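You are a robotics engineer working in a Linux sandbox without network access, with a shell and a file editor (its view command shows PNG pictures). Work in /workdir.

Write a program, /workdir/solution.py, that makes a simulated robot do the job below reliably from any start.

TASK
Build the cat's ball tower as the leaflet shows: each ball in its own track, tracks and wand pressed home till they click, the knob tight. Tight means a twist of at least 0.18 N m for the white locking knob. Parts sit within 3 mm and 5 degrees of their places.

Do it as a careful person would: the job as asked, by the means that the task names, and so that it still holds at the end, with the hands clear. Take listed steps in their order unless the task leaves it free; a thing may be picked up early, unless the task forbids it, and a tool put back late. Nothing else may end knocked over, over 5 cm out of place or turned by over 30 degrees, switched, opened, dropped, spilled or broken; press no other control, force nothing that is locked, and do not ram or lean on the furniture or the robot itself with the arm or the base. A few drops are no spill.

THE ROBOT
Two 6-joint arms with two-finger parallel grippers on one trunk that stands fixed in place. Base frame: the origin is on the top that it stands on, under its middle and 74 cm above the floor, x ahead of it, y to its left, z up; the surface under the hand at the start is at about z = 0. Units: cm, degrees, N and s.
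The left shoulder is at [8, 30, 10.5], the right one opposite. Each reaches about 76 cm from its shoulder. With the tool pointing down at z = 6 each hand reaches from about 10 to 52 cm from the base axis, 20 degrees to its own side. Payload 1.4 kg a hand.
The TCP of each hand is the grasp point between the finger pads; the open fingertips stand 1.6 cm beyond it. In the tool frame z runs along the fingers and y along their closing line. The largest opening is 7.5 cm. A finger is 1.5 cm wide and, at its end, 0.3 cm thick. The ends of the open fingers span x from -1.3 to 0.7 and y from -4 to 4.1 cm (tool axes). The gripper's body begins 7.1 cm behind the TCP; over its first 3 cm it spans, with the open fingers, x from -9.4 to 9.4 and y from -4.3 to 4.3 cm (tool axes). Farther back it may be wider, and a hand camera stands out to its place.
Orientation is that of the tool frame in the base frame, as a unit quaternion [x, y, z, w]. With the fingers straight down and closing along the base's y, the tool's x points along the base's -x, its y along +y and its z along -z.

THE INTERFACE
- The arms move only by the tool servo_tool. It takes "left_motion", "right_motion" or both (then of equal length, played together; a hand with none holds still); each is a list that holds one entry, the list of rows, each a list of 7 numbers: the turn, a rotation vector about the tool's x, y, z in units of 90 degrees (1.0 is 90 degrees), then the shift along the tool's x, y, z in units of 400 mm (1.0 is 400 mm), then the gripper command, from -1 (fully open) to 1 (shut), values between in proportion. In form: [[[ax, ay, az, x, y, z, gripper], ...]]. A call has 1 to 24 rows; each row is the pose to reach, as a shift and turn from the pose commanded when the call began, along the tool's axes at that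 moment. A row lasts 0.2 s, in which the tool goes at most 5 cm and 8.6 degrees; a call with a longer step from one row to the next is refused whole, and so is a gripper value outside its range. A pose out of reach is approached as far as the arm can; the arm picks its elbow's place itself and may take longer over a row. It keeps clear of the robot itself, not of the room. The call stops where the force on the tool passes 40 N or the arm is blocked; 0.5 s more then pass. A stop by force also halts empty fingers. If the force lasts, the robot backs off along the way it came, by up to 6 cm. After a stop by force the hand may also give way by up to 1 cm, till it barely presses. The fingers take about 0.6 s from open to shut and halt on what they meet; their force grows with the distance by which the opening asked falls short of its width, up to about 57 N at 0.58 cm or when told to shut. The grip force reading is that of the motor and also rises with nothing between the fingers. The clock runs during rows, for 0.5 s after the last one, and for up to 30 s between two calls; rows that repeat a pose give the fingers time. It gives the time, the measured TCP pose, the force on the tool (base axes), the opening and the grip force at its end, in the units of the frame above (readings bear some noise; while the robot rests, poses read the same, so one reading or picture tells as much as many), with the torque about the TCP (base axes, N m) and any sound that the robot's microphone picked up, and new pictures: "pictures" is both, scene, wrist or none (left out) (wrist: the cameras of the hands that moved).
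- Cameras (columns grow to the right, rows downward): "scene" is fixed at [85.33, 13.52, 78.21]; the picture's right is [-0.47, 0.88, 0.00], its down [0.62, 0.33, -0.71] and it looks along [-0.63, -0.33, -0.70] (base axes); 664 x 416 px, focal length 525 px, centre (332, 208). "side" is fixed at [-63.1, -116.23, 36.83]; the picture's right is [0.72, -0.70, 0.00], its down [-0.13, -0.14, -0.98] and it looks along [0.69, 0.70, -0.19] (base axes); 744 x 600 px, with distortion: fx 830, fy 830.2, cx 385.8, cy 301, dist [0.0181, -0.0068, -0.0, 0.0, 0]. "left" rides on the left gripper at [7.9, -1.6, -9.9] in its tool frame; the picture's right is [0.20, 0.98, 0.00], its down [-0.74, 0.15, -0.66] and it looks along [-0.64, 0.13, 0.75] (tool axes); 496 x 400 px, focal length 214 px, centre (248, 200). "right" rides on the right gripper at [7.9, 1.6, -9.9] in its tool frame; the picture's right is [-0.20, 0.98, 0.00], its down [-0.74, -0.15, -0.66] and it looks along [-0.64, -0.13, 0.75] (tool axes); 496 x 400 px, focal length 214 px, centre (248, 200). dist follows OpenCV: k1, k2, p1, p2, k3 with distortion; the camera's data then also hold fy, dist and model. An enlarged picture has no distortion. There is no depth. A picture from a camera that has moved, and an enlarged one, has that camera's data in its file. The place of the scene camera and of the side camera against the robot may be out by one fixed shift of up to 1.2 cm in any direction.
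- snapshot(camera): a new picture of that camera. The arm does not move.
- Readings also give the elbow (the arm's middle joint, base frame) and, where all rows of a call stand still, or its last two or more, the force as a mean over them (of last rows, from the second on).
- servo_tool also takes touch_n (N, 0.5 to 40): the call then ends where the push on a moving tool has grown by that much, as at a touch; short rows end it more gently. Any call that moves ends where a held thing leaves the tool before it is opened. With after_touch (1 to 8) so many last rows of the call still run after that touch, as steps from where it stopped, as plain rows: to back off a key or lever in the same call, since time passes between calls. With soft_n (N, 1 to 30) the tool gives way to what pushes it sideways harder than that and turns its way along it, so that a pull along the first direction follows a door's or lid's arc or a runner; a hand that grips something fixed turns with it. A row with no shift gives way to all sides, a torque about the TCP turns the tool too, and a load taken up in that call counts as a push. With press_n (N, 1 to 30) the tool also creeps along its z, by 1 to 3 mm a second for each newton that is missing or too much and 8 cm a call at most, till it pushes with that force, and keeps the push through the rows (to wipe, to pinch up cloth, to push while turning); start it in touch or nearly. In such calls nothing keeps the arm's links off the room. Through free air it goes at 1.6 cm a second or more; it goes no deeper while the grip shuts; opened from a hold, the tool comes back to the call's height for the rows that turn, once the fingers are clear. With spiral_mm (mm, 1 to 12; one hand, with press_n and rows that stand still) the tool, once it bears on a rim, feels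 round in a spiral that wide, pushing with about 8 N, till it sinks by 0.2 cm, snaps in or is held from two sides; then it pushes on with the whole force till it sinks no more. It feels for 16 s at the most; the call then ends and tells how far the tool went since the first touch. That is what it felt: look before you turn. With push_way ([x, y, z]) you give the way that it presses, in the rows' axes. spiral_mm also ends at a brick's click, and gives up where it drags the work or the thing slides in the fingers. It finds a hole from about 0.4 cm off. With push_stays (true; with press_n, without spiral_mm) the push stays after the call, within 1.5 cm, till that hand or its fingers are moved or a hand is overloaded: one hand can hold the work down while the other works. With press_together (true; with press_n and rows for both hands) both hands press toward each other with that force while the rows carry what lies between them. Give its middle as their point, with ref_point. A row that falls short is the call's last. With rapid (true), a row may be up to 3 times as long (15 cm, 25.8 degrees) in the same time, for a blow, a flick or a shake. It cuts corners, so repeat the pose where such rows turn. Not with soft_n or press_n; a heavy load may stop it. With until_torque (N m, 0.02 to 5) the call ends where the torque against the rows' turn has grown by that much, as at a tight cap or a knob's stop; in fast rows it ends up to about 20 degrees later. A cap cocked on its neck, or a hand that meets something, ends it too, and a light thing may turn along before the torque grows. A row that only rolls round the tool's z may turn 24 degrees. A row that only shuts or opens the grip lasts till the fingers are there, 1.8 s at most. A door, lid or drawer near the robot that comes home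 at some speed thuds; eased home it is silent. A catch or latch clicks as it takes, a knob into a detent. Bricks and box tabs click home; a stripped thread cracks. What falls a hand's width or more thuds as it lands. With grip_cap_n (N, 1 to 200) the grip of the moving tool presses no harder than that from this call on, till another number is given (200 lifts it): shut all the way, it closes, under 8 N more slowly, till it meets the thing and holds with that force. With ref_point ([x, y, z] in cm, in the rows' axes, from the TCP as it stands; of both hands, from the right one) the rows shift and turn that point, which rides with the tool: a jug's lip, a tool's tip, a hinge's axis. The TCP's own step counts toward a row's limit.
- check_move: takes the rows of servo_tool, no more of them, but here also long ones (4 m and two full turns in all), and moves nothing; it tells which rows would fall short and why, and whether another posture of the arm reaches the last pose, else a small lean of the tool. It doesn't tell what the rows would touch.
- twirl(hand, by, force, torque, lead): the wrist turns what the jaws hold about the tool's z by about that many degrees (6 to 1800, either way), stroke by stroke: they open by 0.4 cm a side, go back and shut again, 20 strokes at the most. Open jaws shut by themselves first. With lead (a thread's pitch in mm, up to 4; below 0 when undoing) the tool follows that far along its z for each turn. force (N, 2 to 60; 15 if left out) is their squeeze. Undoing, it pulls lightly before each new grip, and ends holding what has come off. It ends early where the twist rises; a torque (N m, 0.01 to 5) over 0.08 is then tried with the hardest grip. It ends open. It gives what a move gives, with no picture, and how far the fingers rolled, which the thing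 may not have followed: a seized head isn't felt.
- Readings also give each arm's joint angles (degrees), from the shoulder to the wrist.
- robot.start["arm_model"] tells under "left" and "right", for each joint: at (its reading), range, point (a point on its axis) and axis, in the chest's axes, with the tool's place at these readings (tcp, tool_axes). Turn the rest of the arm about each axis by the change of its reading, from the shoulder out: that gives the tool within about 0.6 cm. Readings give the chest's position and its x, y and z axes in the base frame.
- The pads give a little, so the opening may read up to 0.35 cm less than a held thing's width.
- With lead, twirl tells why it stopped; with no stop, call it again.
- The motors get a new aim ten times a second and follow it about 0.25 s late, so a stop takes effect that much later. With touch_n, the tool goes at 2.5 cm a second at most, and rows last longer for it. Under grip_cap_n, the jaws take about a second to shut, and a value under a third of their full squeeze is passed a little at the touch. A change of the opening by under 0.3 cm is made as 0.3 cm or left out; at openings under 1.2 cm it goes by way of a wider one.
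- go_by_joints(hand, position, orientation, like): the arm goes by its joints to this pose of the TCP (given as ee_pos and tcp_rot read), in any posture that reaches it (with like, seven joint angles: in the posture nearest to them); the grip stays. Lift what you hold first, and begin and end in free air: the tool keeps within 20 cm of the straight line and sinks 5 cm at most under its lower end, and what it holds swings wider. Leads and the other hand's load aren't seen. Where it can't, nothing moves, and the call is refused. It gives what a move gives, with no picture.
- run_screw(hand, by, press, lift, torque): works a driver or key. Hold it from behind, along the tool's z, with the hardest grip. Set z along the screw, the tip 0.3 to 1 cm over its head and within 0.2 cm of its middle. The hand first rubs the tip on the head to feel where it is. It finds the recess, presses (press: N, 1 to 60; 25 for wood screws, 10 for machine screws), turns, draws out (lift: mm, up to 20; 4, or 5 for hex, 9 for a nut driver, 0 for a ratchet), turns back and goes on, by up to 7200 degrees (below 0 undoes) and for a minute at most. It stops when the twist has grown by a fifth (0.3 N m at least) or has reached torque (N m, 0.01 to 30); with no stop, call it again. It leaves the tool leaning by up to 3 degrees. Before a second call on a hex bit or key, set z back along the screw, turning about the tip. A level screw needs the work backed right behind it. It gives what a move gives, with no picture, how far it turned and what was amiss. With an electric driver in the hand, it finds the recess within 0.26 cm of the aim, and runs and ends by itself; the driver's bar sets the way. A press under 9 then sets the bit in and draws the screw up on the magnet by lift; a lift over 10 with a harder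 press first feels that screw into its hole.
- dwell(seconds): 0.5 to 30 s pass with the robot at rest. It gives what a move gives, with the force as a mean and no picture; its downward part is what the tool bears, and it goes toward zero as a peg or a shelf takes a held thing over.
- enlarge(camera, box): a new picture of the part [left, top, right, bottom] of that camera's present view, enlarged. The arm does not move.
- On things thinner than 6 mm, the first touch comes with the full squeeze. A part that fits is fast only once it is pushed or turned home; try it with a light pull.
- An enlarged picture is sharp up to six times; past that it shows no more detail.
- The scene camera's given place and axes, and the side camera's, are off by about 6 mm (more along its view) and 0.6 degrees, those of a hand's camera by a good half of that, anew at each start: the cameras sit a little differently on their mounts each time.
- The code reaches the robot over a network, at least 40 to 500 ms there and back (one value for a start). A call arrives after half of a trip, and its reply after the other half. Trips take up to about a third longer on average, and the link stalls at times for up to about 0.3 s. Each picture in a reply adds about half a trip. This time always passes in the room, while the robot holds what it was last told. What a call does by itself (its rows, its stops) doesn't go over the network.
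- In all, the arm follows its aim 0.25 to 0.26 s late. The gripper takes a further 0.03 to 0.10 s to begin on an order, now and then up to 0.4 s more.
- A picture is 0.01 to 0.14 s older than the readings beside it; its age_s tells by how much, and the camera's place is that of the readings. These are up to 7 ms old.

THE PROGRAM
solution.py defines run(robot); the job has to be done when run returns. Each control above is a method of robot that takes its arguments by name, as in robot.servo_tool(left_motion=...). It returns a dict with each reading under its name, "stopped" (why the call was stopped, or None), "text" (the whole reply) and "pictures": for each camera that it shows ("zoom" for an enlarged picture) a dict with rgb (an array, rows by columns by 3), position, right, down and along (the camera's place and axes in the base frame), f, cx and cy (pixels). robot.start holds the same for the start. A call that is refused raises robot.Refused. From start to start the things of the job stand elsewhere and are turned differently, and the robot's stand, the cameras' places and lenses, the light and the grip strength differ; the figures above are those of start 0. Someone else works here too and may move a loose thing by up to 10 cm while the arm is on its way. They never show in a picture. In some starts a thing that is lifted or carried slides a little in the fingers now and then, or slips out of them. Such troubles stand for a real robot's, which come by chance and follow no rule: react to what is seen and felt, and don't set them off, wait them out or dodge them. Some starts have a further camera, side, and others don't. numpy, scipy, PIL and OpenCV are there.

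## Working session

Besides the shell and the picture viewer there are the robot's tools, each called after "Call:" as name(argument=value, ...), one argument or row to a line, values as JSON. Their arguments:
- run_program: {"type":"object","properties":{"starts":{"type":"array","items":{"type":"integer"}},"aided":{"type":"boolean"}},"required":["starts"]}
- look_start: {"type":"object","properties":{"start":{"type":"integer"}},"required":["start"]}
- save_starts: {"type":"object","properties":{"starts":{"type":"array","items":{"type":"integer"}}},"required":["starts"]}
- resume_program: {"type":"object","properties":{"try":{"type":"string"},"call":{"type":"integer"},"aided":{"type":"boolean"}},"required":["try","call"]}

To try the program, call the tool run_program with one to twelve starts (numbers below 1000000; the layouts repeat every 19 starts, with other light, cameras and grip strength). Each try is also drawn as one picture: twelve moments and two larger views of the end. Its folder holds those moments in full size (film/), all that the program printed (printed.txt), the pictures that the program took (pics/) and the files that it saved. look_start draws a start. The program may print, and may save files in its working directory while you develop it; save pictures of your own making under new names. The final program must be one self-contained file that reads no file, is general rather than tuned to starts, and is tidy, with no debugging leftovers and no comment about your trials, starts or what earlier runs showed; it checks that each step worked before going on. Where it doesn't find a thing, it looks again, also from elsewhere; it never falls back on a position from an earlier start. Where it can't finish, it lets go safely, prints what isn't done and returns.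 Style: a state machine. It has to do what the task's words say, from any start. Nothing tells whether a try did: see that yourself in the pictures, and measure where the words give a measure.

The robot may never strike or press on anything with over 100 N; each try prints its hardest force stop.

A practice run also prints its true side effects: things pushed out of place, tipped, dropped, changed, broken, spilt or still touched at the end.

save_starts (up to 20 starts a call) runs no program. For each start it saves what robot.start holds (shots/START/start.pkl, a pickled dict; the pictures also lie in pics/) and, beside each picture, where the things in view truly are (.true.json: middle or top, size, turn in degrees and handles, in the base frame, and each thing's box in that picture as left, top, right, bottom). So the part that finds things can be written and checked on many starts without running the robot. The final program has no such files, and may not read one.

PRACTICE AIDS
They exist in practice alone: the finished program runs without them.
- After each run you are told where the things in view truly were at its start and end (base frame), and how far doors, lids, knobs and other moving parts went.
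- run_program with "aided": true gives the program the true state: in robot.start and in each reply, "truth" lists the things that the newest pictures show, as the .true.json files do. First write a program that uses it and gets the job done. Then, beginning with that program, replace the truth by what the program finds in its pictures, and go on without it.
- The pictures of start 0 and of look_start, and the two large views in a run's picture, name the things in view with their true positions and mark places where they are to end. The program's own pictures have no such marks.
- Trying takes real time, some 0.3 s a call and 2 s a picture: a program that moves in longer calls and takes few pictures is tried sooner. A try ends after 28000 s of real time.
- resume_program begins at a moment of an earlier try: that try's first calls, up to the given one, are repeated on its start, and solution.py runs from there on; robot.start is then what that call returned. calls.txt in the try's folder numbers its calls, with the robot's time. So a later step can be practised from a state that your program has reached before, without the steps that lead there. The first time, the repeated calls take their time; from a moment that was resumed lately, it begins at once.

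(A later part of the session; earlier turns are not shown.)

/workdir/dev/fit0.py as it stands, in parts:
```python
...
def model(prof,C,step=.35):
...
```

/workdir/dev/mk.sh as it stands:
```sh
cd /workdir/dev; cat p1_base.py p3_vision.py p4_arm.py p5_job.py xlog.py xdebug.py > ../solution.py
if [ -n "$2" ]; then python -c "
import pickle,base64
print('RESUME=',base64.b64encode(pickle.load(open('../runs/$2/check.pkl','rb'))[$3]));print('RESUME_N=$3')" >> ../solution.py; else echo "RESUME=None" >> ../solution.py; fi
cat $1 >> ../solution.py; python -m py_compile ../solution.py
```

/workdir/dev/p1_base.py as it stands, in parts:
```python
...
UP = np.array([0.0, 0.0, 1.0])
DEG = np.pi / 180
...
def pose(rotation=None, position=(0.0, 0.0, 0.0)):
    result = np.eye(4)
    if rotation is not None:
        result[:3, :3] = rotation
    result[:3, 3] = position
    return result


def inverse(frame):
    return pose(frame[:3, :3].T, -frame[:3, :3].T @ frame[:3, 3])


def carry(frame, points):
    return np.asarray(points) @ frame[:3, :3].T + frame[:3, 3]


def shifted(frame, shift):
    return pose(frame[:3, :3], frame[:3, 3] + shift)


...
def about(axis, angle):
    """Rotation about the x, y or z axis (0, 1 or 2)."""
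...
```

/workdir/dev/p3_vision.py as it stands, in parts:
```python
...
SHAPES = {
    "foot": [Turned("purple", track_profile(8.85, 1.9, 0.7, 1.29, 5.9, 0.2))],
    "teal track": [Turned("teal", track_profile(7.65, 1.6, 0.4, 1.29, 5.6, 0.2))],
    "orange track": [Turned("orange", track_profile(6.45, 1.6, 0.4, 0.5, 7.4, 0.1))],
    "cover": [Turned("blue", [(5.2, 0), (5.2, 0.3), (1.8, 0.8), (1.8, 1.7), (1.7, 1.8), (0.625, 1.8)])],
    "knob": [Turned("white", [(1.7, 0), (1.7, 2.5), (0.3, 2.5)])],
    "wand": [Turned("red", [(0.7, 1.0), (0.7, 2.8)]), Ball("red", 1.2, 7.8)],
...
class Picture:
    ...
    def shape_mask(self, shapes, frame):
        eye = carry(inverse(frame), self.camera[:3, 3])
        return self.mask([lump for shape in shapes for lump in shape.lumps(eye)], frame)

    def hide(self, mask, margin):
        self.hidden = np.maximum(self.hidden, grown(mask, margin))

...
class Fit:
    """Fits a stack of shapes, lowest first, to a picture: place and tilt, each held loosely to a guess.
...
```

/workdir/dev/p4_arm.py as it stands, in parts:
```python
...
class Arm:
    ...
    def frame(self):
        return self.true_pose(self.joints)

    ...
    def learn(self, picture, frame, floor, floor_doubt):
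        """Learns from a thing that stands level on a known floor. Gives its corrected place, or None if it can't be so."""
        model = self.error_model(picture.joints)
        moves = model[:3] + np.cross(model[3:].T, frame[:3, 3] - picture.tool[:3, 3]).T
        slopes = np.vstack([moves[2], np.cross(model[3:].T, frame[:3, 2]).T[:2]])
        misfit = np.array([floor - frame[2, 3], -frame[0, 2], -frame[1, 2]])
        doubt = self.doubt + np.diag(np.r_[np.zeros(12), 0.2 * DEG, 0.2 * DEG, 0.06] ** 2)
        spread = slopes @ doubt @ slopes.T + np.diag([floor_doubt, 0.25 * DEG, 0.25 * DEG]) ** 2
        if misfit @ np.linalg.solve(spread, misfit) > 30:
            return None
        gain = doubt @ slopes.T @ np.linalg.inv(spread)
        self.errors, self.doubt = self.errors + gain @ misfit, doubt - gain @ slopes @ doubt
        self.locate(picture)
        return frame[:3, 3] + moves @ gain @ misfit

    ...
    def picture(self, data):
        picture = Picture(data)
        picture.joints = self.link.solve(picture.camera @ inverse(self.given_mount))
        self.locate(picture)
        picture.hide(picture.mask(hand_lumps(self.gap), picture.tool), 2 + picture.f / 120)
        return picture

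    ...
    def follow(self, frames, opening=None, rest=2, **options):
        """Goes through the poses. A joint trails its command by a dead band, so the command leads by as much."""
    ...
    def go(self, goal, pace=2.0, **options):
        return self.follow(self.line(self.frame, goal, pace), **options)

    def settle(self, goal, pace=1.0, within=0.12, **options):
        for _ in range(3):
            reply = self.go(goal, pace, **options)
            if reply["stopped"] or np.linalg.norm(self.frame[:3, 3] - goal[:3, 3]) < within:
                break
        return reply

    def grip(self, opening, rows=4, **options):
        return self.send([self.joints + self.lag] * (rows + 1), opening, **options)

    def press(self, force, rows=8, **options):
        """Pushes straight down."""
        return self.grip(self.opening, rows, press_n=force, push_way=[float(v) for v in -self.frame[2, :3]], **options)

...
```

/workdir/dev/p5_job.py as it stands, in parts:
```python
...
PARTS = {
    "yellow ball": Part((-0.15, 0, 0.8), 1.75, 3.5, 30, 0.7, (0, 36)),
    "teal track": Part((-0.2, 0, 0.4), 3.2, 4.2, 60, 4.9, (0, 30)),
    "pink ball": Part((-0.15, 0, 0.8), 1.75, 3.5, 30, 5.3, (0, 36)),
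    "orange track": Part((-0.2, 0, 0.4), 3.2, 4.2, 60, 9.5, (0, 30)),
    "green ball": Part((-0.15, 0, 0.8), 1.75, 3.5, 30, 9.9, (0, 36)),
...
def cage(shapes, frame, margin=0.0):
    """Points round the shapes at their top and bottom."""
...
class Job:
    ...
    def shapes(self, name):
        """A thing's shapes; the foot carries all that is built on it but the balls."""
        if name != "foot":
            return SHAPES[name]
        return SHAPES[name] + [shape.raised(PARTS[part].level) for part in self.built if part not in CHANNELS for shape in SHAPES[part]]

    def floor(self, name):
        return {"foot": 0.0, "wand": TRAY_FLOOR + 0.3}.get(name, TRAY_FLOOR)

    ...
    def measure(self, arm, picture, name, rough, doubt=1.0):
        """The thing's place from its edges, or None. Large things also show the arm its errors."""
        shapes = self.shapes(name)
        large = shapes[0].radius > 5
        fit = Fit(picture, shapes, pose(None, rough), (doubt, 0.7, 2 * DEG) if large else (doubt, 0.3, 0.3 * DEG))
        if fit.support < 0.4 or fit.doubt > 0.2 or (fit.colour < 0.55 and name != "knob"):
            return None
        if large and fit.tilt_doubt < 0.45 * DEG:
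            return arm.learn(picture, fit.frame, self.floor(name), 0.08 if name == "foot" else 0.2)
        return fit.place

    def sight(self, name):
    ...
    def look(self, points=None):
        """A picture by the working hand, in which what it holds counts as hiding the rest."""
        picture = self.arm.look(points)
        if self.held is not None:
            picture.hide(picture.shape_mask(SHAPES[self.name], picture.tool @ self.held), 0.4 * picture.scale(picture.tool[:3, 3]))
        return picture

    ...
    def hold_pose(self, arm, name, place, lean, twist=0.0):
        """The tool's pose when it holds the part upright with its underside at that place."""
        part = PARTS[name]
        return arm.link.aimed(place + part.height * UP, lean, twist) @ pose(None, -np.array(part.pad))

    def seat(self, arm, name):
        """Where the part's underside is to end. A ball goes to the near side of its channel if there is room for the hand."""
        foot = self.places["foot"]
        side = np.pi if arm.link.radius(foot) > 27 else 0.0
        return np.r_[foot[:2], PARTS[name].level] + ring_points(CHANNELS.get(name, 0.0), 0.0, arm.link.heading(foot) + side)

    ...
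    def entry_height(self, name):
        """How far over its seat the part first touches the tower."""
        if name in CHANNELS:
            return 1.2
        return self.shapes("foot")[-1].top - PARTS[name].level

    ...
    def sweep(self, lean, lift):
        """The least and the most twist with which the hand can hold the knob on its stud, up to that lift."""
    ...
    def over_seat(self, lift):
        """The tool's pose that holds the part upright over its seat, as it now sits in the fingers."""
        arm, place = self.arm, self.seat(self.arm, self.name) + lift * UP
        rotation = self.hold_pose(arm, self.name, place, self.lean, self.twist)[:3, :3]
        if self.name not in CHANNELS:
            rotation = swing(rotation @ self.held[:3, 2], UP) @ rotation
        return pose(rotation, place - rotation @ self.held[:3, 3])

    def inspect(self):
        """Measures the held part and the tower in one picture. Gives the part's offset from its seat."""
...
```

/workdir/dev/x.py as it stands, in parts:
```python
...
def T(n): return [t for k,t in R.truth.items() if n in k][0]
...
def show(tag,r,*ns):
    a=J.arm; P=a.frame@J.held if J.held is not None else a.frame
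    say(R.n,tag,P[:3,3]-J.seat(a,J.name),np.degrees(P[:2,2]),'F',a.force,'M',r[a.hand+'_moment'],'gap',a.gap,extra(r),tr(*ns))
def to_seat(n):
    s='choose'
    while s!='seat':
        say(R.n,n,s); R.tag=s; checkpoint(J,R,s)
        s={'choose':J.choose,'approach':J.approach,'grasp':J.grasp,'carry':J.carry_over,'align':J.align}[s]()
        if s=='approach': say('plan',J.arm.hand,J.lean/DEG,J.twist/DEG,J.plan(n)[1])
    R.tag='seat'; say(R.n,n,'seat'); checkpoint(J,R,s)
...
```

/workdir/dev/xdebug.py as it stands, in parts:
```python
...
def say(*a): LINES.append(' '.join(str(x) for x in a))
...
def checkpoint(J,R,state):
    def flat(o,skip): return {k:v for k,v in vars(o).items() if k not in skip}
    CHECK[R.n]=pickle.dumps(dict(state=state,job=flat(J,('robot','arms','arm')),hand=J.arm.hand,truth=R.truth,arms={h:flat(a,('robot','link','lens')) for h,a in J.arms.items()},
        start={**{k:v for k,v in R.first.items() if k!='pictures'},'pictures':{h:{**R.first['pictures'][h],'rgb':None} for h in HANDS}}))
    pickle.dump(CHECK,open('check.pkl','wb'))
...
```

View /workdir/pics/m.png

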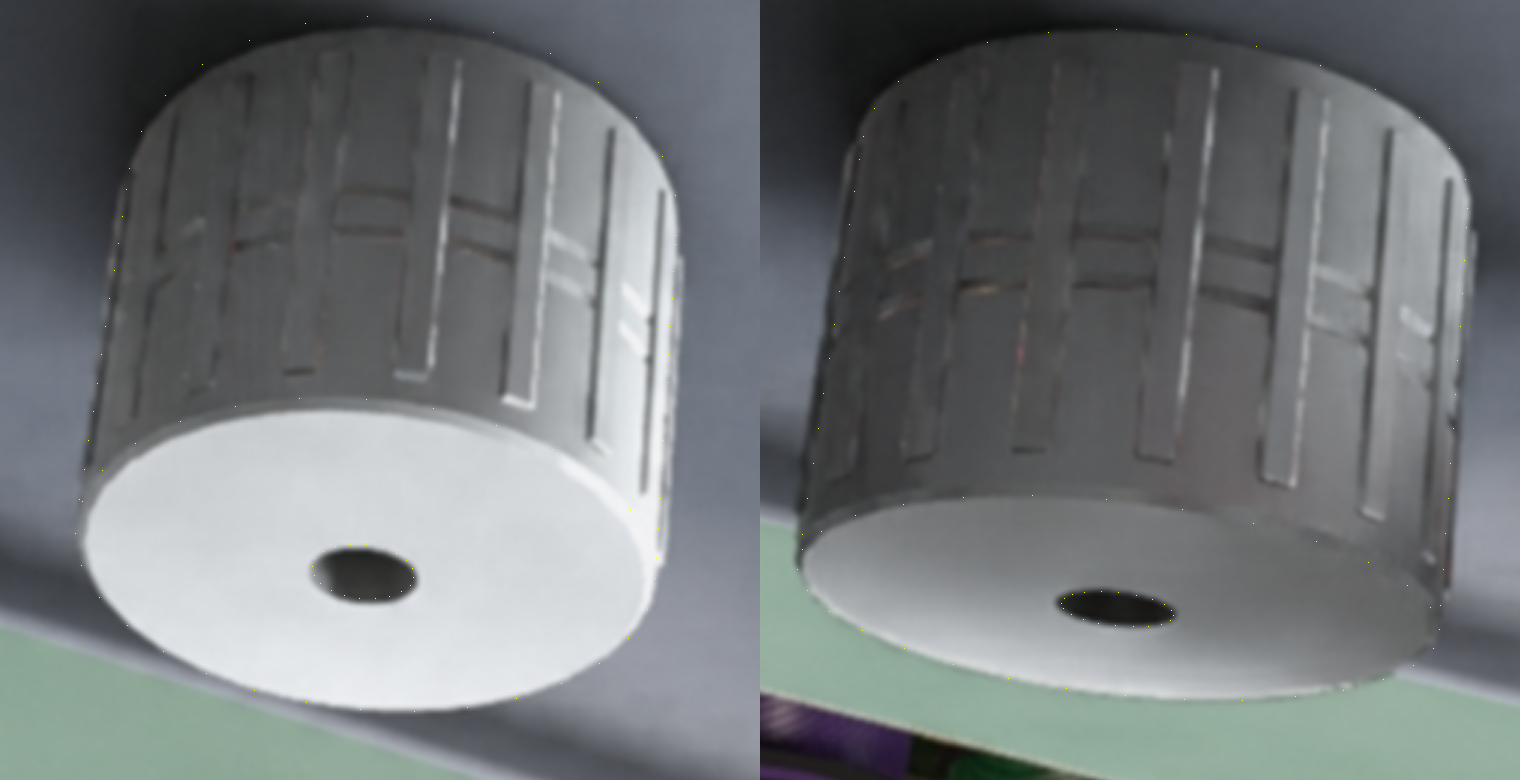

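```bash
cd /workdir/dev; sed -i 's/\[(1.7, 0), (1.7, 2.5), (0.3, 2.5)\]/[(1.65, 0), (1.7, 0.05), (1.7, 2.45), (1.65, 2.5), (0.3, 2.5)]/' p3_vision.py; cat xcommon.py x5.py > x.py; sh mk.sh x.py 009_start9 185
```

```text
(no output)
```

Call:
resume_program(
  try="009_start9",
  call=185,
  aided=true,
)

```text
start 9: the program ran to its end; ended at 546 s after 95 calls; force stops 0; side effects: bt knob is still touched; picture: runs/011_start9/film.png
truly, at the start (base frame, cm): purple track foot middle [24.4, 17.8, 3.0], turned 33.0 degrees; yellow track ball middle [18.7, -15.8, 2.2], turned -82.0 degrees; pink track ball middle [19.8, -23.8, 2.2], turned -82.0 degrees; green track ball middle [17.6, -7.9, 2.2], turned -82.0 degrees; blue track cover middle [38.8, 52.0, 1.3], turned -92.0 degrees; teal track middle [25.7, 43.1, 3.2], turned -92.0 degrees; orange track middle [31.3, -9.0, 4.1], turned -82.0 degrees; white locking knob middle [28.7, -22.5, 1.7], turned -82.0 degrees; red teaser wand middle [38.2, -21.7, 5.2], turned -82.0 degrees; ball tower leaflet middle [57.2, 15.7, 13.3], turned -91.0 degrees; white track tray middle [30.8, 46.3, 0.6], turned -92.0 degrees; grey ball tray middle [28.1, -14.5, 0.9], turned -82.0 degrees; purple t-shirt middle [59.2, 63.8, 4.4], its own corners (two of the hem, then the upper outer ends) [[49.8, 63.0, 0.3], [60.2, 65.6, 0.2], [51.1, 50.9, 1.2], [52.3, 69.7, 0.1]], the middle of its top edge [70.2, 60.6, 0.5], 12% lying open; test frame middle [25.0, 37.8, -26.7], turned -90.0 degrees; red memory module middle [19.5, 19.7, -26.4], turned -90.0 degrees; red memory module middle [19.5, 15.7, -26.4], turned -90.0 degrees
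truly, at the end (base frame, cm): purple track foot middle [24.8, 19.2, 3.0], turned 23.0 degrees; yellow track ball middle [29.8, 14.6, 2.5], turned -52.0 degrees; pink track ball middle [22.2, 14.4, 7.1], turned -4.0 degrees; green track ball middle [28.4, 16.6, 11.7], turned -66.0 degrees; blue track cover middle [24.8, 19.2, 15.0], turned -174.0 degrees; teal track middle [24.8, 19.2, 7.7], turned -171.0 degrees; orange track middle [24.8, 19.2, 13.2], turned -69.0 degrees; white locking knob middle [24.8, 19.2, 17.4], turned -153.0 degrees; red teaser wand middle [38.2, -21.7, 5.2], turned -82.0 degrees; white track tray middle [30.8, 46.3, 0.6], turned -92.0 degrees; ball tower leaflet middle [57.2, 15.7, 13.3], turned -91.0 degrees; grey ball tray middle [28.1, -14.5, 0.9], turned -82.0 degrees
```

```bash
cd /workdir; cat runs/011_start9/say.txt | cut -c1-280
```

```text
185 knob choose
plan left 29.999999999999996 0.0 7.36788531244415
185 knob approach
  fit0 188 white1 sup 0.83 col 0.48 seen 1.00 sd 0.02 0.17 [ 28.34 -22.82   0.27] axis [-0.18 -0.12] chg [ 0.05 -0.13 -0.13]
  fit1 192 white1 sup 0.85 col 0.49 seen 1.00 sd 0.01 0.15 [ 28.69 -22.67   0.41] axis [-0.16 -0.04] chg [-0.1  -0.11  0.01]
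  fit2 196 white1 sup 0.71 col 0.26 seen 1.00 sd 0.02 0.16 [ 28.64 -22.75   0.4 ] axis [ 0.01 -0.03] chg [-1.45  1.92 -0.  ]
196 knob grasp
201 knob carry
  fit3 204 white1 sup 0.72 col 0.36 seen 0.69 sd 0.04 0.46 [23.92 17.23 18.37] axis [-2.37  1.56] chg [-0.07  0.   -0.17]
  fit4 204 purple4 sup 0.48 col 0.88 seen 0.17 sd 0.02 0.08 [23.6  17.88 -0.07] axis [1.72 0.14] chg [-0.5   0.45 -0.02]
204 knob align
  fit5 207 white1 sup 0.68 col 0.31 seen 0.68 sd 0.04 0.42 [23.83 17.84 16.97] axis [ 0.47 -0.44] chg [-0.17 -0.05  0.07]
  fit6 207 purple4 sup 0.46 col 0.88 seen 0.17 sd 0.02 0.08 [24.02 17.76 -0.02] axis [0.66 0.23] chg [-0.07 -0.04  0.01]
  fit7 211 white1 sup 0.67 col 0.40 seen 0.68 sd 0.04 0.44 [24.07 17.58 16.57] axis [-0.79 -0.72] chg [-0.02 -0.02  0.06]
  fit8 211 purple4 sup 0.44 col 0.89 seen 0.18 sd 0.02 0.08 [24.13 17.73 -0.04] axis [0.32 0.07] chg [-0.03 -0.07 -0.04]
  fit9 215 white1 sup 0.65 col 0.37 seen 0.68 sd 0.04 0.46 [24.16 17.65 16.58] axis [-0.96 -0.55] chg [-0.    0.02  0.03]
  fit10 215 purple4 sup 0.44 col 0.89 seen 0.18 sd 0.02 0.08 [24.27 17.85 -0.06] axis [ 0.18 -0.04] chg [ 0.08  0.11 -0.04]
  fit11 219 white1 sup 0.66 col 0.41 seen 0.67 sd 0.04 0.51 [24.25 17.67 16.42] axis [-0.81 -0.78] chg [0.01 0.03 0.03]
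  fit12 219 purple4 sup 0.44 col 0.91 seen 0.19 sd 0.02 0.07 [24.29 18.01 -0.22] axis [ 0.41 -0.52] chg [-0.01  0.17 -0.19]
  fit13 223 white1 sup 0.67 col 0.41 seen 0.67 sd 0.04 0.51 [24.28 17.7  16.43] axis [-0.56 -0.76] chg [0.01 0.04 0.02]
  fit14 223 purple4 sup 0.48 col 0.91 seen 0.19 sd 0.02 0.08 [24.48 18.22 -0.24] axis [-0.44 -1.43] chg [ 0.12  0.32 -0.13]
  fit15 227 white1 sup 0.66 col 0.33 seen 0.67 sd 0.04 0.52 [24.38 17.68 16.59] axis [-0.26  0.04] chg [0.01 0.03 0.05]
  fit16 227 purple4 sup 0.49 col 0.90 seen 0.20 sd 0.02 0.08 [24.51 17.98 -0.08] axis [-0.17 -0.71] chg [0.13 0.07 0.04]
227 knob seat
sweeps [(8, array([-0.,  0.])), (12, array([-40.,  45.])), (16, array([-50.,  55.])), (20, array([-55.,  60.])), (24, array([-60.,  60.])), (28, array([-60.,  60.])), (32, array([-60.,  60.]))]
228 down [-0.   -0.17  0.76] [0.59 0.2 ] F [-12.4  -6.3  15.6] M [-0.14, -0.19, 0.13] gap 3.24  [('knob', [24.7, 17.9, 17.9], 0, 10.0), ('foot', [24.6, 17.8, 3.0], 0, 33.0)]
229 press [-0.04 -0.04  0.77] [ 2.15 -0.85] F [-10.4  -3.4   8.6] M [-0.61, -0.24, 0.02] gap 3.22  [('knob', [24.7, 18.0, 17.9], 0, 10.0), ('foot', [24.6, 18.0, 3.0], 0, 33.0)]
230 turn 0 -120 [0.1  1.22 0.89] [-1.34 -5.14] F [-6.7 -4.3  9.4] M [0.17, -0.16, 0.13] gap 3.22  [('knob', [24.9, 19.3, 17.8], 0, -107.0), ('foot', [24.8, 19.2, 3.0], 0, 24.0)]
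231 open [0.69 2.33 0.  ] [-0.63 -8.1 ] F [-1.7 -2.1  1.8] M [-0.11, 0.0, 0.07] gap 4.83  [('knob', [24.9, 19.2, 17.8], 0, -108.0), ('foot', [24.8, 19.2, 3.0], 0, 24.0)]
  fit17 234 white1 sup 0.72 col 0.33 seen 0.67 sd 0.04 0.46 [24.41 18.93 16.9 ] axis [-0.51  0.55] chg [-0.06  1.08  0.11]
  fit18 234 purple4 sup 0.51 col 0.88 seen 0.24 sd 0.01 0.07 [24.69 18.92  0.35] axis [-0.86  0.27] chg [0.22 1.08 0.38]
knob over tower [-0.03 -0.07 16.55]
236 shut [0.04 0.03 1.01] [0.12 0.35] F [ 0.3 -0.3 -0.4] M [0.0, -0.12, -0.02] gap 3.33  [('knob', [24.8, 19.2, 17.8], 0, -107.0), ('foot', [24.8, 19.2, 3.0], 0, 24.0)]
237 turn 1 -115 [ 0.06 -0.17  0.86] [-1.69  1.53] F [-4.2 -0.7 10.7] M [0.04, 0.21, 0.14] gap 3.36  [('knob', [24.8, 19.2, 17.8], 0, 139.0), ('foot', [24.8, 19.2, 3.0], 0, 23.0)]
238 open [-0.07 -0.15 -0.23] [0.69 0.26] F [ 1.1 -1.3  2.1] M [0.03, 0.11, 0.06] gap 4.85  [('knob', [24.8, 19.2, 17.8], 0, 139.0), ('foot', [24.8, 19.2, 3.0], 0, 23.0)]
  fit19 240 white1 sup 0.70 col 0.37 seen 0.86 sd 0.03 0.40 [24.42 18.89 16.85] axis [-0.48  0.04] chg [ 0.   -0.03  0.09]
  fit20 240 purple4 sup 0.51 col 0.87 seen 0.24 sd 0.01 0.07 [24.69 18.86  0.34] axis [-0.82  0.32] chg [ 0.27 -0.07  0.37]
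knob over tower [-0.04 -0.05 16.51]
242 shut [ 0.01 -0.05  1.03] [0.08 0.15] F [-1.6  2.2  0.8] M [-0.07, -0.02, -0.05] gap 3.27  [('knob', [24.8, 19.2, 17.8], 0, 139.0), ('foot', [24.8, 19.2, 3.0], 0, 23.0)]
243 turn 2 -110 [ 0.08 -0.15  0.82] [-2.37  1.69] F [-4.8  0.   9.4] M [-0.09, 0.15, 0.13] gap 3.27  [('knob', [24.8, 19.2, 17.7], 0, 31.0), ('foot', [24.8, 19.2, 3.0], 0, 23.0)]
244 open [ 0.04 -0.04 -0.27] [-0.2   0.49] F [ 0.8 -1.8  3.2] M [0.04, 0.07, 0.08] gap 4.76  [('knob', [24.8, 19.2, 17.7], 0, 31.0), ('foot', [24.8, 19.2, 3.0], 0, 23.0)]
  fit21 246 white1 sup 0.73 col 0.43 seen 0.88 sd 0.03 0.39 [24.45 18.98 16.83] axis [-0.61  0.17] chg [0.03 0.08 0.11]
  fit22 246 purple4 sup 0.50 col 0.87 seen 0.24 sd 0.01 0.07 [24.76 18.95  0.34] axis [-0.83  0.33] chg [0.34 0.05 0.38]
knob over tower [-0.07 -0.07 16.49]
248 shut [0.05 0.04 0.95] [-0.03  0.15] F [ 0.  -0.3  0.6] M [0.01, -0.09, -0.03] gap 3.31  [('knob', [24.8, 19.2, 17.7], 0, 31.0), ('foot', [24.8, 19.2, 3.0], 0, 23.0)]
249 turn 3 -110 [ 0.11 -0.31  0.72] [-2.13  2.06] F [-4.1  1.2 10.2] M [-0.18, 0.15, 0.11] gap 3.31  [('knob', [24.8, 19.2, 17.7], 0, -76.0), ('foot', [24.8, 19.2, 3.0], 0, 23.0)]
250 open [ 0.04 -0.22 -0.46] [0.48 0.57] F [ 1.6 -1.4  3.8] M [0.01, 0.08, 0.05] gap 4.83  [('knob', [24.8, 19.2, 17.7], 0, -77.0), ('foot', [24.8, 19.2, 3.0], 0, 23.0)]
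  fit23 252 white1 sup 0.73 col 0.36 seen 0.97 sd 0.03 0.39 [24.41 18.91 16.74] axis [-0.65  0.02] chg [-0.03 -0.07  0.11]
  fit24 252 purple4 sup 0.50 col 0.87 seen 0.23 sd 0.01 0.07 [24.71 18.86  0.32] axis [-0.88  0.28] chg [ 0.26 -0.11  0.36]
knob over tower [-0.04 -0.04 16.41]
254 shut [ 0.04 -0.06  0.85] [-0.06  0.26] F [-1.   1.5  0. ] M [-0.05, -0.02, 0.0] gap 3.29  [('knob', [24.8, 19.2, 17.7], 0, -77.0), ('foot', [24.8, 19.2, 3.0], 0, 23.0)]
255 turn 4 -110 [ 0.02 -0.22  0.71] [-2.01  1.85] F [-3.7  1.2  9.2] M [-0.06, 0.18, 0.17] gap 3.29  [('knob', [24.8, 19.2, 17.6], 0, 174.0), ('foot', [24.8, 19.2, 3.0], 0, 23.0)]
256 open [ 0.06 -0.17 -0.34] [0.15 0.57] F [ 1.  -1.3  2.9] M [-0.04, 0.04, 0.08] gap 4.78  [('knob', [24.8, 19.2, 17.6], 0, 174.0), ('foot', [24.8, 19.2, 3.0], 0, 23.0)]
  fit25 258 white1 sup 0.73 col 0.38 seen 0.95 sd 0.03 0.36 [24.37 18.9  16.73] axis [-0.64  0.  ] chg [-0.04 -0.01  0.11]
  fit26 258 purple4 sup 0.51 col 0.87 seen 0.23 sd 0.01 0.07 [24.66 18.86  0.35] axis [-0.79  0.26] chg [ 0.25 -0.05  0.38]
knob over tower [-0.07 -0.04 16.38]
260 shut [ 0.02 -0.02  0.84] [-0.13  0.09] F [-2.   3.4  0.7] M [-0.17, -0.01, -0.09] gap 3.27  [('knob', [24.8, 19.2, 17.6], 0, 174.0), ('foot', [24.8, 19.2, 3.0], 0, 23.0)]
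261 turn 5 -110 [ 0.2  -0.13  0.66] [-2.58  1.51] F [-5.1  0.9  9.2] M [-0.06, 0.0, 0.15] gap 3.27  [('knob', [24.9, 19.2, 17.5], 0, 66.0), ('foot', [24.8, 19.2, 3.0], 0, 23.0)]
262 open [ 0.16 -0.06 -0.45] [-0.03  0.1 ] F [-1.2 -0.9  3.3] M [0.02, 0.05, 0.08] gap 4.76  [('knob', [24.8, 19.2, 17.5], 0, 65.0), ('foot', [24.8, 19.2, 3.0], 0, 23.0)]
  fit27 264 white1 sup 0.74 col 0.37 seen 0.98 sd 0.03 0.35 [24.39 18.88 16.68] axis [-0.68 -0.04] chg [ 0.02 -0.02  0.11]
  fit28 264 purple4 sup 0.50 col 0.87 seen 0.23 sd 0.01 0.07 [24.69 18.84  0.36] axis [-0.81  0.26] chg [ 0.32 -0.05  0.39]
knob over tower [-0.07 -0.04 16.32]
267 shut [ 0.01 -0.02  0.79] [0. 0.] F [-1.2  2.2  0.7] M [-0.09, -0.1, 0.03] gap 3.33  [('knob', [24.8, 19.2, 17.6], 0, 65.0), ('foot', [24.8, 19.2, 3.0], 0, 23.0)]
268 turn 6 -110 [ 0.14 -0.15  0.62] [-2.31  1.88] F [-4.4  0.7 10.4] M [-0.01, 0.29, 0.15] gap 3.33  [('knob', [24.8, 19.2, 17.5], 0, -44.0), ('foot', [24.9, 19.2, 3.0], 0, 23.0)]
269 open [ 0.02 -0.06 -0.44] [-0.17  0.78] F [-0.1 -1.1  2.7] M [0.02, 0.09, 0.07] gap 4.83  [('knob', [24.9, 19.2, 17.5], 0, -44.0), ('foot', [24.9, 19.2, 3.0], 0, 23.0)]
  fit29 271 white1 sup 0.76 col 0.34 seen 0.97 sd 0.03 0.35 [24.42 18.96 16.61] axis [-0.57  0.02] chg [0.02 0.08 0.1 ]
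  fit30 271 purple4 sup 0.51 col 0.87 seen 0.23 sd 0.01 0.07 [24.7  18.93  0.34] axis [-0.7   0.27] chg [0.3  0.06 0.38]
knob over tower [-0.08 -0.05 16.27]
273 shut [ 0.06 -0.    0.78] [-0.13  0.52] F [-0.1 -1.   0. ] M [0.02, -0.11, -0.07] gap 3.29  [('knob', [24.8, 19.2, 17.5], 0, -44.0), ('foot', [24.9, 19.2, 3.0], 0, 23.0)]
274 turn 7 -110 [ 0.04 -0.21  0.65] [-1.43  1.44] F [-4.6  0.8 10.5] M [-0.05, 0.13, 0.17] gap 3.29  [('knob', [24.8, 19.2, 17.4], 0, -153.0), ('foot', [24.8, 19.2, 3.0], 0, 23.0)]
275 open [-0.06 -0.09 -0.44] [0.81 0.17] F [-1.1 -1.3  1.9] M [-0.03, 0.1, 0.08] gap 4.78  [('knob', [24.8, 19.2, 17.4], 0, -153.0), ('foot', [24.8, 19.2, 3.0], 0, 23.0)]
  fit31 277 white1 sup 0.70 col 0.37 seen 1.00 sd 0.03 0.38 [24.37 18.88 16.57] axis [-0.65  0.27] chg [-0.04 -0.09  0.02]
  fit32 277 purple4 sup 0.50 col 0.87 seen 0.22 sd 0.01 0.07 [24.68 18.87  0.35] axis [-0.82  0.2 ] chg [ 0.27 -0.09  0.39]
knob over tower [-0.08 -0.05 16.22]
280 shut [-0.04 -0.03  0.88] [-0.52  0.32] F [ 1.   0.9 -0.3] M [-0.1, 0.01, 0.01] gap 3.33  [('knob', [24.8, 19.2, 17.4], 0, -153.0), ('foot', [24.8, 19.2, 3.0], 0, 23.0)]
```

```bash
cd /workdir/dev; python - <<'E'
s=open('p5_job.py').read()
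s=s.replace('''return self.shapes("foot")[-1].top - PARTS[name].level''','''return max(shape.top for shape in self.shapes("foot")) - PARTS[name].level''')
open('p5_job.py','w').write(s)
E
cat > x5.py <<'E'
def orbit(a,centre,angle,step=6*DEG,drop=0.):
    f=a.frame; n=int(abs(angle)/step)+1
    return [shifted(pose(None,centre)@pose(about(2,angle*k/n))@pose(None,-centre)@f,-drop*k/n*UP) for k in range(1,n+1)]
def regrip(a):
    c=J.seat(a,'knob'); z=(a.frame@J.held)[2,3]-15.9
    show('open',a.grip(4.8),'knob','foot')
    J.lean=20*DEG; lo,hi=J.sweep(J.lean,1)
    a.go(J.hold_pose(a,'knob',c+z*UP,J.lean,hi),3)
    J.held=None
    pic=a.look(np.vstack([cage(SHAPES['knob'],pose(None,c),1),cage(J.shapes('foot')[2:],pose(None,J.places['foot']),.6)]))
    F=Fit(pic,SHAPES['knob'],pose(None,c+z*UP),(.3,.3,DEG))
    pic.hide(pic.shape_mask(SHAPES['knob'],F.frame),4)
    G=Fit(pic,J.shapes('foot'),pose(None,J.places['foot']),(.5,.5,DEG))
    h=carry(inverse(G.frame),F.place); say('knob over tower',h)
    J.places['foot'][:2]=F.place[:2]
    a.settle(J.hold_pose(a,'knob',F.place,J.lean,hi),.5)
    J.held=inverse(a.frame)@pose(None,F.place)
    show('shut',a.grip(0.,6,grip_cap_n=30),'knob','foot'); checkpoint(J,R,'turn')
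    return lo,hi,h[2]
def main():
    to_seat('knob'); a=J.arm
    show('down',a.go(J.over_seat(.7),.3),'knob','foot'); say('offset',J.inspect())
    lo,hi=J.sweep(J.lean,1)
    for k in range(16):
        c=carry(a.frame,J.held[:3,3])
        r=a.follow(orbit(a,c,lo-hi,drop=.1),until_torque=.15)
        show(f'turn {k} {np.degrees(lo-hi):.0f}',r,'knob','foot')
        lo,hi,h=regrip(a)
        if r['stopped']: break
E
cat xcommon.py x5.py > x.py; sh mk.sh x.py 009_start9 185
```

```text
(no output)
```

Call:
resume_program(
  try="009_start9",
  call=185,
  aided=true,
)

```text
start 9: the program ran to its end; ended at 702 s after 138 calls; force stops 0; side effects: none; picture: runs/012_start9/film.png
truly, at the start (base frame, cm): purple track foot middle [24.4, 17.8, 3.0], turned 33.0 degrees; yellow track ball middle [18.7, -15.8, 2.2], turned -82.0 degrees; pink track ball middle [19.8, -23.8, 2.2], turned -82.0 degrees; green track ball middle [17.6, -7.9, 2.2], turned -82.0 degrees; blue track cover middle [38.8, 52.0, 1.3], turned -92.0 degrees; teal track middle [25.7, 43.1, 3.2], turned -92.0 degrees; orange track middle [31.3, -9.0, 4.1], turned -82.0 degrees; white locking knob middle [28.7, -22.5, 1.7], turned -82.0 degrees; red teaser wand middle [38.2, -21.7, 5.2], turned -82.0 degrees; ball tower leaflet middle [57.2, 15.7, 13.3], turned -91.0 degrees; white track tray middle [30.8, 46.3, 0.6], turned -92.0 degrees; grey ball tray middle [28.1, -14.5, 0.9], turned -82.0 degrees; purple t-shirt middle [59.2, 63.8, 4.4], its own corners (two of the hem, then the upper outer ends) [[49.8, 63.0, 0.3], [60.2, 65.6, 0.2], [51.1, 50.9, 1.2], [52.3, 69.7, 0.1]], the middle of its top edge [70.2, 60.6, 0.5], 12% lying open; test frame middle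 [25.0, 37.8, -26.7], turned -90.0 degrees; red memory module middle [19.5, 19.7, -26.4], turned -90.0 degrees; red memory module middle [19.5, 15.7, -26.4], turned -90.0 degrees
truly, at the end (base frame, cm): purple track foot middle [24.4, 17.8, 3.0], turned 33.0 degrees; yellow track ball middle [30.1, 14.1, 2.5], turned -41.0 degrees; pink track ball middle [22.4, 12.5, 7.1], turned 12.0 degrees; green track ball middle [28.3, 15.8, 11.7], turned -58.0 degrees; blue track cover middle [24.4, 17.7, 15.0], turned -159.0 degrees; teal track middle [24.4, 17.8, 7.7], turned -161.0 degrees; orange track middle [24.4, 17.8, 13.2], turned -59.0 degrees; white locking knob middle [10.3, 17.7, 1.7], turned 117.0 degrees; red teaser wand middle [38.2, -21.7, 5.2], turned -82.0 degrees; ball tower leaflet middle [57.2, 15.7, 13.3], turned -91.0 degrees; white track tray middle [30.8, 46.3, 0.6], turned -92.0 degrees; grey ball tray middle [28.1, -14.5, 0.9], turned -82.0 degrees
```

```bash
cd /workdir; sed -n '7,22p' runs/012_start9/say.txt | cut -c1-280; tail -n +23 runs/012_start9/say.txt | grep -v " fit\| open \| shut " | cut -c1-330
```

```text
196 knob grasp
201 knob carry
  fit3 204 white1 sup 0.72 col 0.34 seen 0.62 sd 0.05 0.49 [23.74 17.15 19.65] axis [-1.24  2.35] chg [-0.14 -0.02 -0.05]
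  fit4 204 purple4 sup 0.48 col 0.89 seen 0.19 sd 0.02 0.08 [23.6  17.92 -0.07] axis [1.65 0.12] chg [-0.5   0.49 -0.01]
204 knob align
  fit5 208 white1 sup 0.73 col 0.33 seen 0.62 sd 0.05 0.54 [24.17 17.86 17.86] axis [ 0.23 -0.22] chg [-0.01  0.01 -0.  ]
  fit6 208 purple4 sup 0.46 col 0.88 seen 0.18 sd 0.02 0.09 [23.97 17.76 -0.01] axis [0.8 0.2] chg [-0.1  -0.09  0.01]
  fit7 212 white1 sup 0.72 col 0.28 seen 0.62 sd 0.05 0.51 [24.11 17.86 17.4 ] axis [-0.01 -0.1 ] chg [-0.02 -0.03  0.02]
  fit8 212 purple4 sup 0.45 col 0.87 seen 0.20 sd 0.02 0.08 [24.21 17.84  0.01] axis [0.22 0.08] chg [0.07 0.04 0.01]
  fit9 216 white1 sup 0.73 col 0.31 seen 0.62 sd 0.05 0.45 [24.23 17.94 17.18] axis [ 0.43 -1.42] chg [-0.08  0.05  0.03]
  fit10 216 purple4 sup 0.45 col 0.88 seen 0.19 sd 0.02 0.08 [24.19 17.75 -0.06] axis [0.21 0.12] chg [-0.06 -0.1  -0.07]
  fit11 220 white1 sup 0.73 col 0.41 seen 0.62 sd 0.05 0.46 [24.26 17.72 17.13] axis [ 0.42 -0.19] chg [-0.    0.   -0.01]
  fit12 220 purple4 sup 0.43 col 0.88 seen 0.20 sd 0.02 0.08 [24.24 17.83  0.02] axis [ 0.08 -0.03] chg [0.01 0.05 0.05]
220 knob seat
221 down [-0.01  0.09  0.95] [-0.2   0.26] F [ 2.1 -3.4  4.7] M [0.05, 0.13, -0.09] gap 3.24  [('knob', [24.5, 18.0, 18.1], 2, 11.0), ('foot', [24.4, 17.8, 3.0], 0, 33.0)]
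  fit13 222 white1 sup 0.72 col 0.30 seen 0.62 sd 0.04 0.46 [24.22 17.91 16.85] axis [-0.24  0.34] chg [-0.01 -0.01  0.01]
offset [-0.06  0.12  0.96]
223 turn 0 -120 [ 0.39 -0.42  1.1 ] [-0.84  1.4 ] F [-3.4 -2.2 -3.1] M [0.07, -0.04, 0.1] gap 3.24  [('knob', [25.0, 17.8, 18.2], 1, -109.0), ('foot', [24.4, 17.8, 3.0], 0, 33.0)]
knob over tower [ 0.4  -0.35 16.87]
231 turn 1 -115 [0.07 0.15 0.66] [-0.49 -0.6 ] F [-5.1  1.2 -5.7] M [0.07, -0.08, 0.11] gap 0.0  [('knob', [10.3, 17.7, 1.7], 90, 117.0), ('foot', [24.4, 17.8, 3.0], 0, 33.0)]
knob over tower [ 0.74 -0.68 17.01]
237 turn 2 -115 [0.17 0.13 1.  ] [-0.23  0.01] F [-4.4  1.5 -5.9] M [0.03, -0.07, 0.09] gap 0.07  [('knob', [10.3, 17.7, 1.7], 90, 117.0), ('foot', [24.4, 17.8, 3.0], 0, 33.0)]
knob over tower [ 0.87 -1.04 17.06]
243 turn 3 -115 [0.11 0.05 1.09] [-0.29 -0.48] F [-6.  -0.4 -5.8] M [0.07, -0.12, 0.1] gap 0.0  [('knob', [10.3, 17.7, 1.7], 90, 117.0), ('foot', [24.4, 17.8, 3.0], 0, 33.0)]
knob over tower [ 1.05 -1.15 17.12]
249 turn 4 -115 [0.05 0.18 1.15] [-0.54 -0.46] F [-4.9  0.6 -5.3] M [0.04, -0.14, 0.07] gap 0.0  [('knob', [10.3, 17.7, 1.7], 90, 117.0), ('foot', [24.4, 17.8, 3.0], 0, 33.0)]
knob over tower [ 1.18 -1.29 17.15]
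255 turn 5 -120 [0.14 0.11 1.17] [-0.12 -0.47] F [-4.3 -1.2 -4.4] M [0.05, -0.08, 0.07] gap 0.07  [('knob', [10.3, 17.7, 1.7], 90, 117.0), ('foot', [24.4, 17.8, 3.0], 0, 33.0)]
knob over tower [ 1.21 -1.27 17.05]
262 turn 6 -120 [0.24 0.2  0.96] [-0.96 -0.39] F [-6.6  1.3 -5. ] M [0.02, -0.09, 0.09] gap 0.02  [('knob', [10.3, 17.7, 1.7], 90, 117.0), ('foot', [24.4, 17.8, 3.0], 0, 33.0)]
knob over tower [ 1.25 -1.21 17.01]
268 turn 7 -120 [0.06 0.17 0.95] [-0.4  -0.92] F [-5.9  0.8 -5.3] M [0.05, -0.12, 0.11] gap 0.0  [('knob', [10.3, 17.7, 1.7], 90, 117.0), ('foot', [24.4, 17.8, 3.0], 0, 33.0)]
knob over tower [ 1.27 -1.26 17.  ]
274 turn 8 -120 [0.18 0.18 0.96] [-0.24 -0.54] F [-5.4  1.  -5.2] M [0.02, -0.13, 0.07] gap 0.0  [('knob', [10.3, 17.7, 1.7], 90, 117.0), ('foot', [24.4, 17.8, 3.0], 0, 33.0)]
knob over tower [ 1.29 -1.21 16.99]
280 turn 9 -120 [-0.01  0.06  0.94] [-0.71 -0.31] F [-5.6  0.7 -6.3] M [0.05, -0.07, 0.09] gap 0.0  [('knob', [10.3, 17.7, 1.7], 90, 117.0), ('foot', [24.4, 17.8, 3.0], 0, 33.0)]
knob over tower [ 1.3  -1.16 16.98]
286 turn 10 -120 [0.04 0.12 0.98] [-0.41 -0.11] F [-5.4  0.6 -5.1] M [0.07, -0.1, 0.09] gap 0.0  [('knob', [10.3, 17.7, 1.7], 90, 117.0), ('foot', [24.4, 17.8, 3.0], 0, 33.0)]
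knob over tower [ 1.47 -1.18 16.98]
292 turn 11 -120 [0.07 0.13 0.94] [-0.42 -0.28] F [-2.2 -1.6 -3.8] M [0.05, -0.07, 0.12] gap 0.0  [('knob', [10.3, 17.7, 1.7], 90, 117.0), ('foot', [24.4, 17.8, 3.0], 0, 33.0)]
knob over tower [ 1.64 -1.   16.88]
298 turn 12 -120 [0.02 0.08 0.96] [-0.16 -0.37] F [-5.6 -0.2 -6. ] M [0.05, -0.1, 0.07] gap 0.0  [('knob', [10.3, 17.7, 1.7], 90, 117.0), ('foot', [24.4, 17.8, 3.0], 0, 33.0)]
knob over tower [ 2.26 -1.06 16.94]
304 turn 13 -120 [0.15 0.21 0.91] [-0.49 -0.86] F [-5.8  0.3 -5.4] M [0.03, -0.07, 0.08] gap 0.0  [('knob', [10.3, 17.7, 1.7], 90, 117.0), ('foot', [24.4, 17.8, 3.0], 0, 33.0)]
knob over tower [ 0.88 -0.63 17.27]
310 turn 14 -120 [0.04 0.15 0.8 ] [-0.19 -0.72] F [-4.3 -0.3 -4.3] M [0.09, -0.1, 0.11] gap 0.0  [('knob', [10.3, 17.7, 1.7], 90, 117.0), ('foot', [24.4, 17.8, 3.0], 0, 33.0)]
knob over tower [ 0.84 -0.1  16.52]
317 turn 15 -120 [0.05 0.15 0.88] [-0.49 -0.63] F [-6.2  0.1 -5.5] M [0.05, -0.1, 0.08] gap 0.0  [('knob', [10.3, 17.7, 1.7], 90, 117.0), ('foot', [24.4, 17.8, 3.0], 0, 33.0)]
knob over tower [ 0.98 -0.44 16.66]
```

```bash
cd /workdir/dev; python - <<'E'
s=open('p4_arm.py').read()
s=s.replace('''Gives its corrected place, or None if it can't be so."""''','''Tells whether it can be so."""''')
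s=s.replace('''> 30:
            return None''','''> 30:
            return False''')
s=s.replace('''        moves = model[:3] + np.cross(model[3:].T, frame[:3, 3] - picture.tool[:3, 3]).T
        slopes = np.vstack([moves[2], np.cross(model[3:].T, frame[:3, 2]).T[:2]])''','''        rise = model[2] + np.cross(model[3:].T, frame[:3, 3] - picture.tool[:3, 3])[:, 2]
        slopes = np.vstack([rise, np.cross(model[3:].T, frame[:3, 2]).T[:2]])''')
s=s.replace('''        return frame[:3, 3] + moves @ gain @ misfit''','''        return True''')
open('p4_arm.py','w').write(s)
s=open('p5_job.py').read()
s=s.replace('''        if large and fit.tilt_doubt < 0.45 * DEG:
            return arm.learn(picture, fit.frame, self.floor(name), 0.08 if name == "foot" else 0.2)
        return fit.place
''','''        seen = inverse(picture.camera) @ fit.frame
        if large and fit.tilt_doubt < 0.45 * DEG:
            arm.learn(picture, fit.frame, self.floor(name), 0.08 if name == "foot" else 0.2)
        height = max(shape.top for shape in shapes) if name == "foot" else PARTS[name].height
        return carry(picture.camera @ seen, height * UP) - height * UP
''')
s=s.replace('''        return np.r_[foot[:2], PARTS[name].level] + ring''','''        return foot + PARTS[name].level * UP + ring''')
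open('p5_job.py','w').write(s)
s=open('x5.py').read()
s=s[:s.index('def main')]+'''def main():
    a=J.arm
    show('down',a.go(J.over_seat(.95),.3),'knob','foot'); say('offset',J.inspect())
    show('spiral',a.press(5,rows=2,spiral_mm=4),'knob','foot'); say('offset',J.inspect())
    lo,hi=J.sweep(J.lean,1)
    for k in range(16):
        c=carry(a.frame,J.held[:3,3])
        r=a.follow(orbit(a,c,lo-hi),until_torque=.15,press_n=2,push_way=[float(v) for v in -a.frame[2,:3]])
        show(f'turn {k} {np.degrees(lo-hi):.0f}',r,'knob','foot')
        if k==0:
            o=J.inspect(); say('offset',o)
            if o[2]>.87: return
        lo,hi,h=regrip(a)
        if r['stopped']: break
'''
open('x5.py','w').write(s)
E
cat xcommon.py x5.py > x.py; sh mk.sh x.py 012_start9 220
```

```text
(no output)
```

Call:
resume_program(
  try="012_start9",
  call=220,
  aided=true,
)

```text
start 9: the program ran to its end; ended at 690 s after 113 calls; force stops 0; side effects: bt knob is still touched; picture: runs/013_start9/film.png
truly, at the start (base frame, cm): purple track foot middle [24.4, 17.8, 3.0], turned 33.0 degrees; yellow track ball middle [18.7, -15.8, 2.2], turned -82.0 degrees; pink track ball middle [19.8, -23.8, 2.2], turned -82.0 degrees; green track ball middle [17.6, -7.9, 2.2], turned -82.0 degrees; blue track cover middle [38.8, 52.0, 1.3], turned -92.0 degrees; teal track middle [25.7, 43.1, 3.2], turned -92.0 degrees; orange track middle [31.3, -9.0, 4.1], turned -82.0 degrees; white locking knob middle [28.7, -22.5, 1.7], turned -82.0 degrees; red teaser wand middle [38.2, -21.7, 5.2], turned -82.0 degrees; ball tower leaflet middle [57.2, 15.7, 13.3], turned -91.0 degrees; white track tray middle [30.8, 46.3, 0.6], turned -92.0 degrees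; grey ball tray middle [28.1, -14.5, 0.9], turned -82.0 degrees; purple t-shirt middle [59.2, 63.8, 4.4], its own corners (two of the hem, then the upper outer ends) [[49.8, 63.0, 0.3], [60.2, 65.6, 0.2], [51.1, 50.9, 1.2], [52.3, 69.7, 0.1]], the middle of its top edge [70.2, 60.6, 0.5], 12% lying open; test frame middle [25.0, 37.8, -26.7], turned -90.0 degrees; red memory module middle [19.5, 19.7, -26.4], turned -90.0 degrees; red memory module middle [19.5, 15.7, -26.4], turned -90.0 degrees
truly, at the end (base frame, cm): purple track foot middle [21.6, 18.0, 3.0], turned 8.0 degrees; yellow track ball middle [25.2, 12.5, 2.5], turned -66.0 degrees; pink track ball middle [26.9, 19.3, 7.1], turned -20.0 degrees; green track ball middle [25.8, 19.0, 11.7], turned 30.0 degrees; blue track cover middle [21.5, 18.0, 15.0], turned 172.0 degrees; teal track middle [21.6, 18.0, 7.7], turned 174.0 degrees; orange track middle [21.6, 18.0, 13.2], turned -84.0 degrees; white locking knob middle [21.6, 18.0, 17.2], turned -24.0 degrees; red teaser wand middle [38.2, -21.7, 5.2], turned -82.0 degrees; white track tray middle [30.8, 46.3, 0.6], turned -92.0 degrees; ball tower leaflet middle [57.2, 15.7, 13.3], turned -91.0 degrees; grey ball tray middle [28.1, -14.5, 0.9], turned -82.0 degrees; red memory module middle [19.5, 19.7, -26.4], turned -90.0 degrees; red memory module middle [19.5, 15.7, -26.4], turned -90.0 degrees
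```

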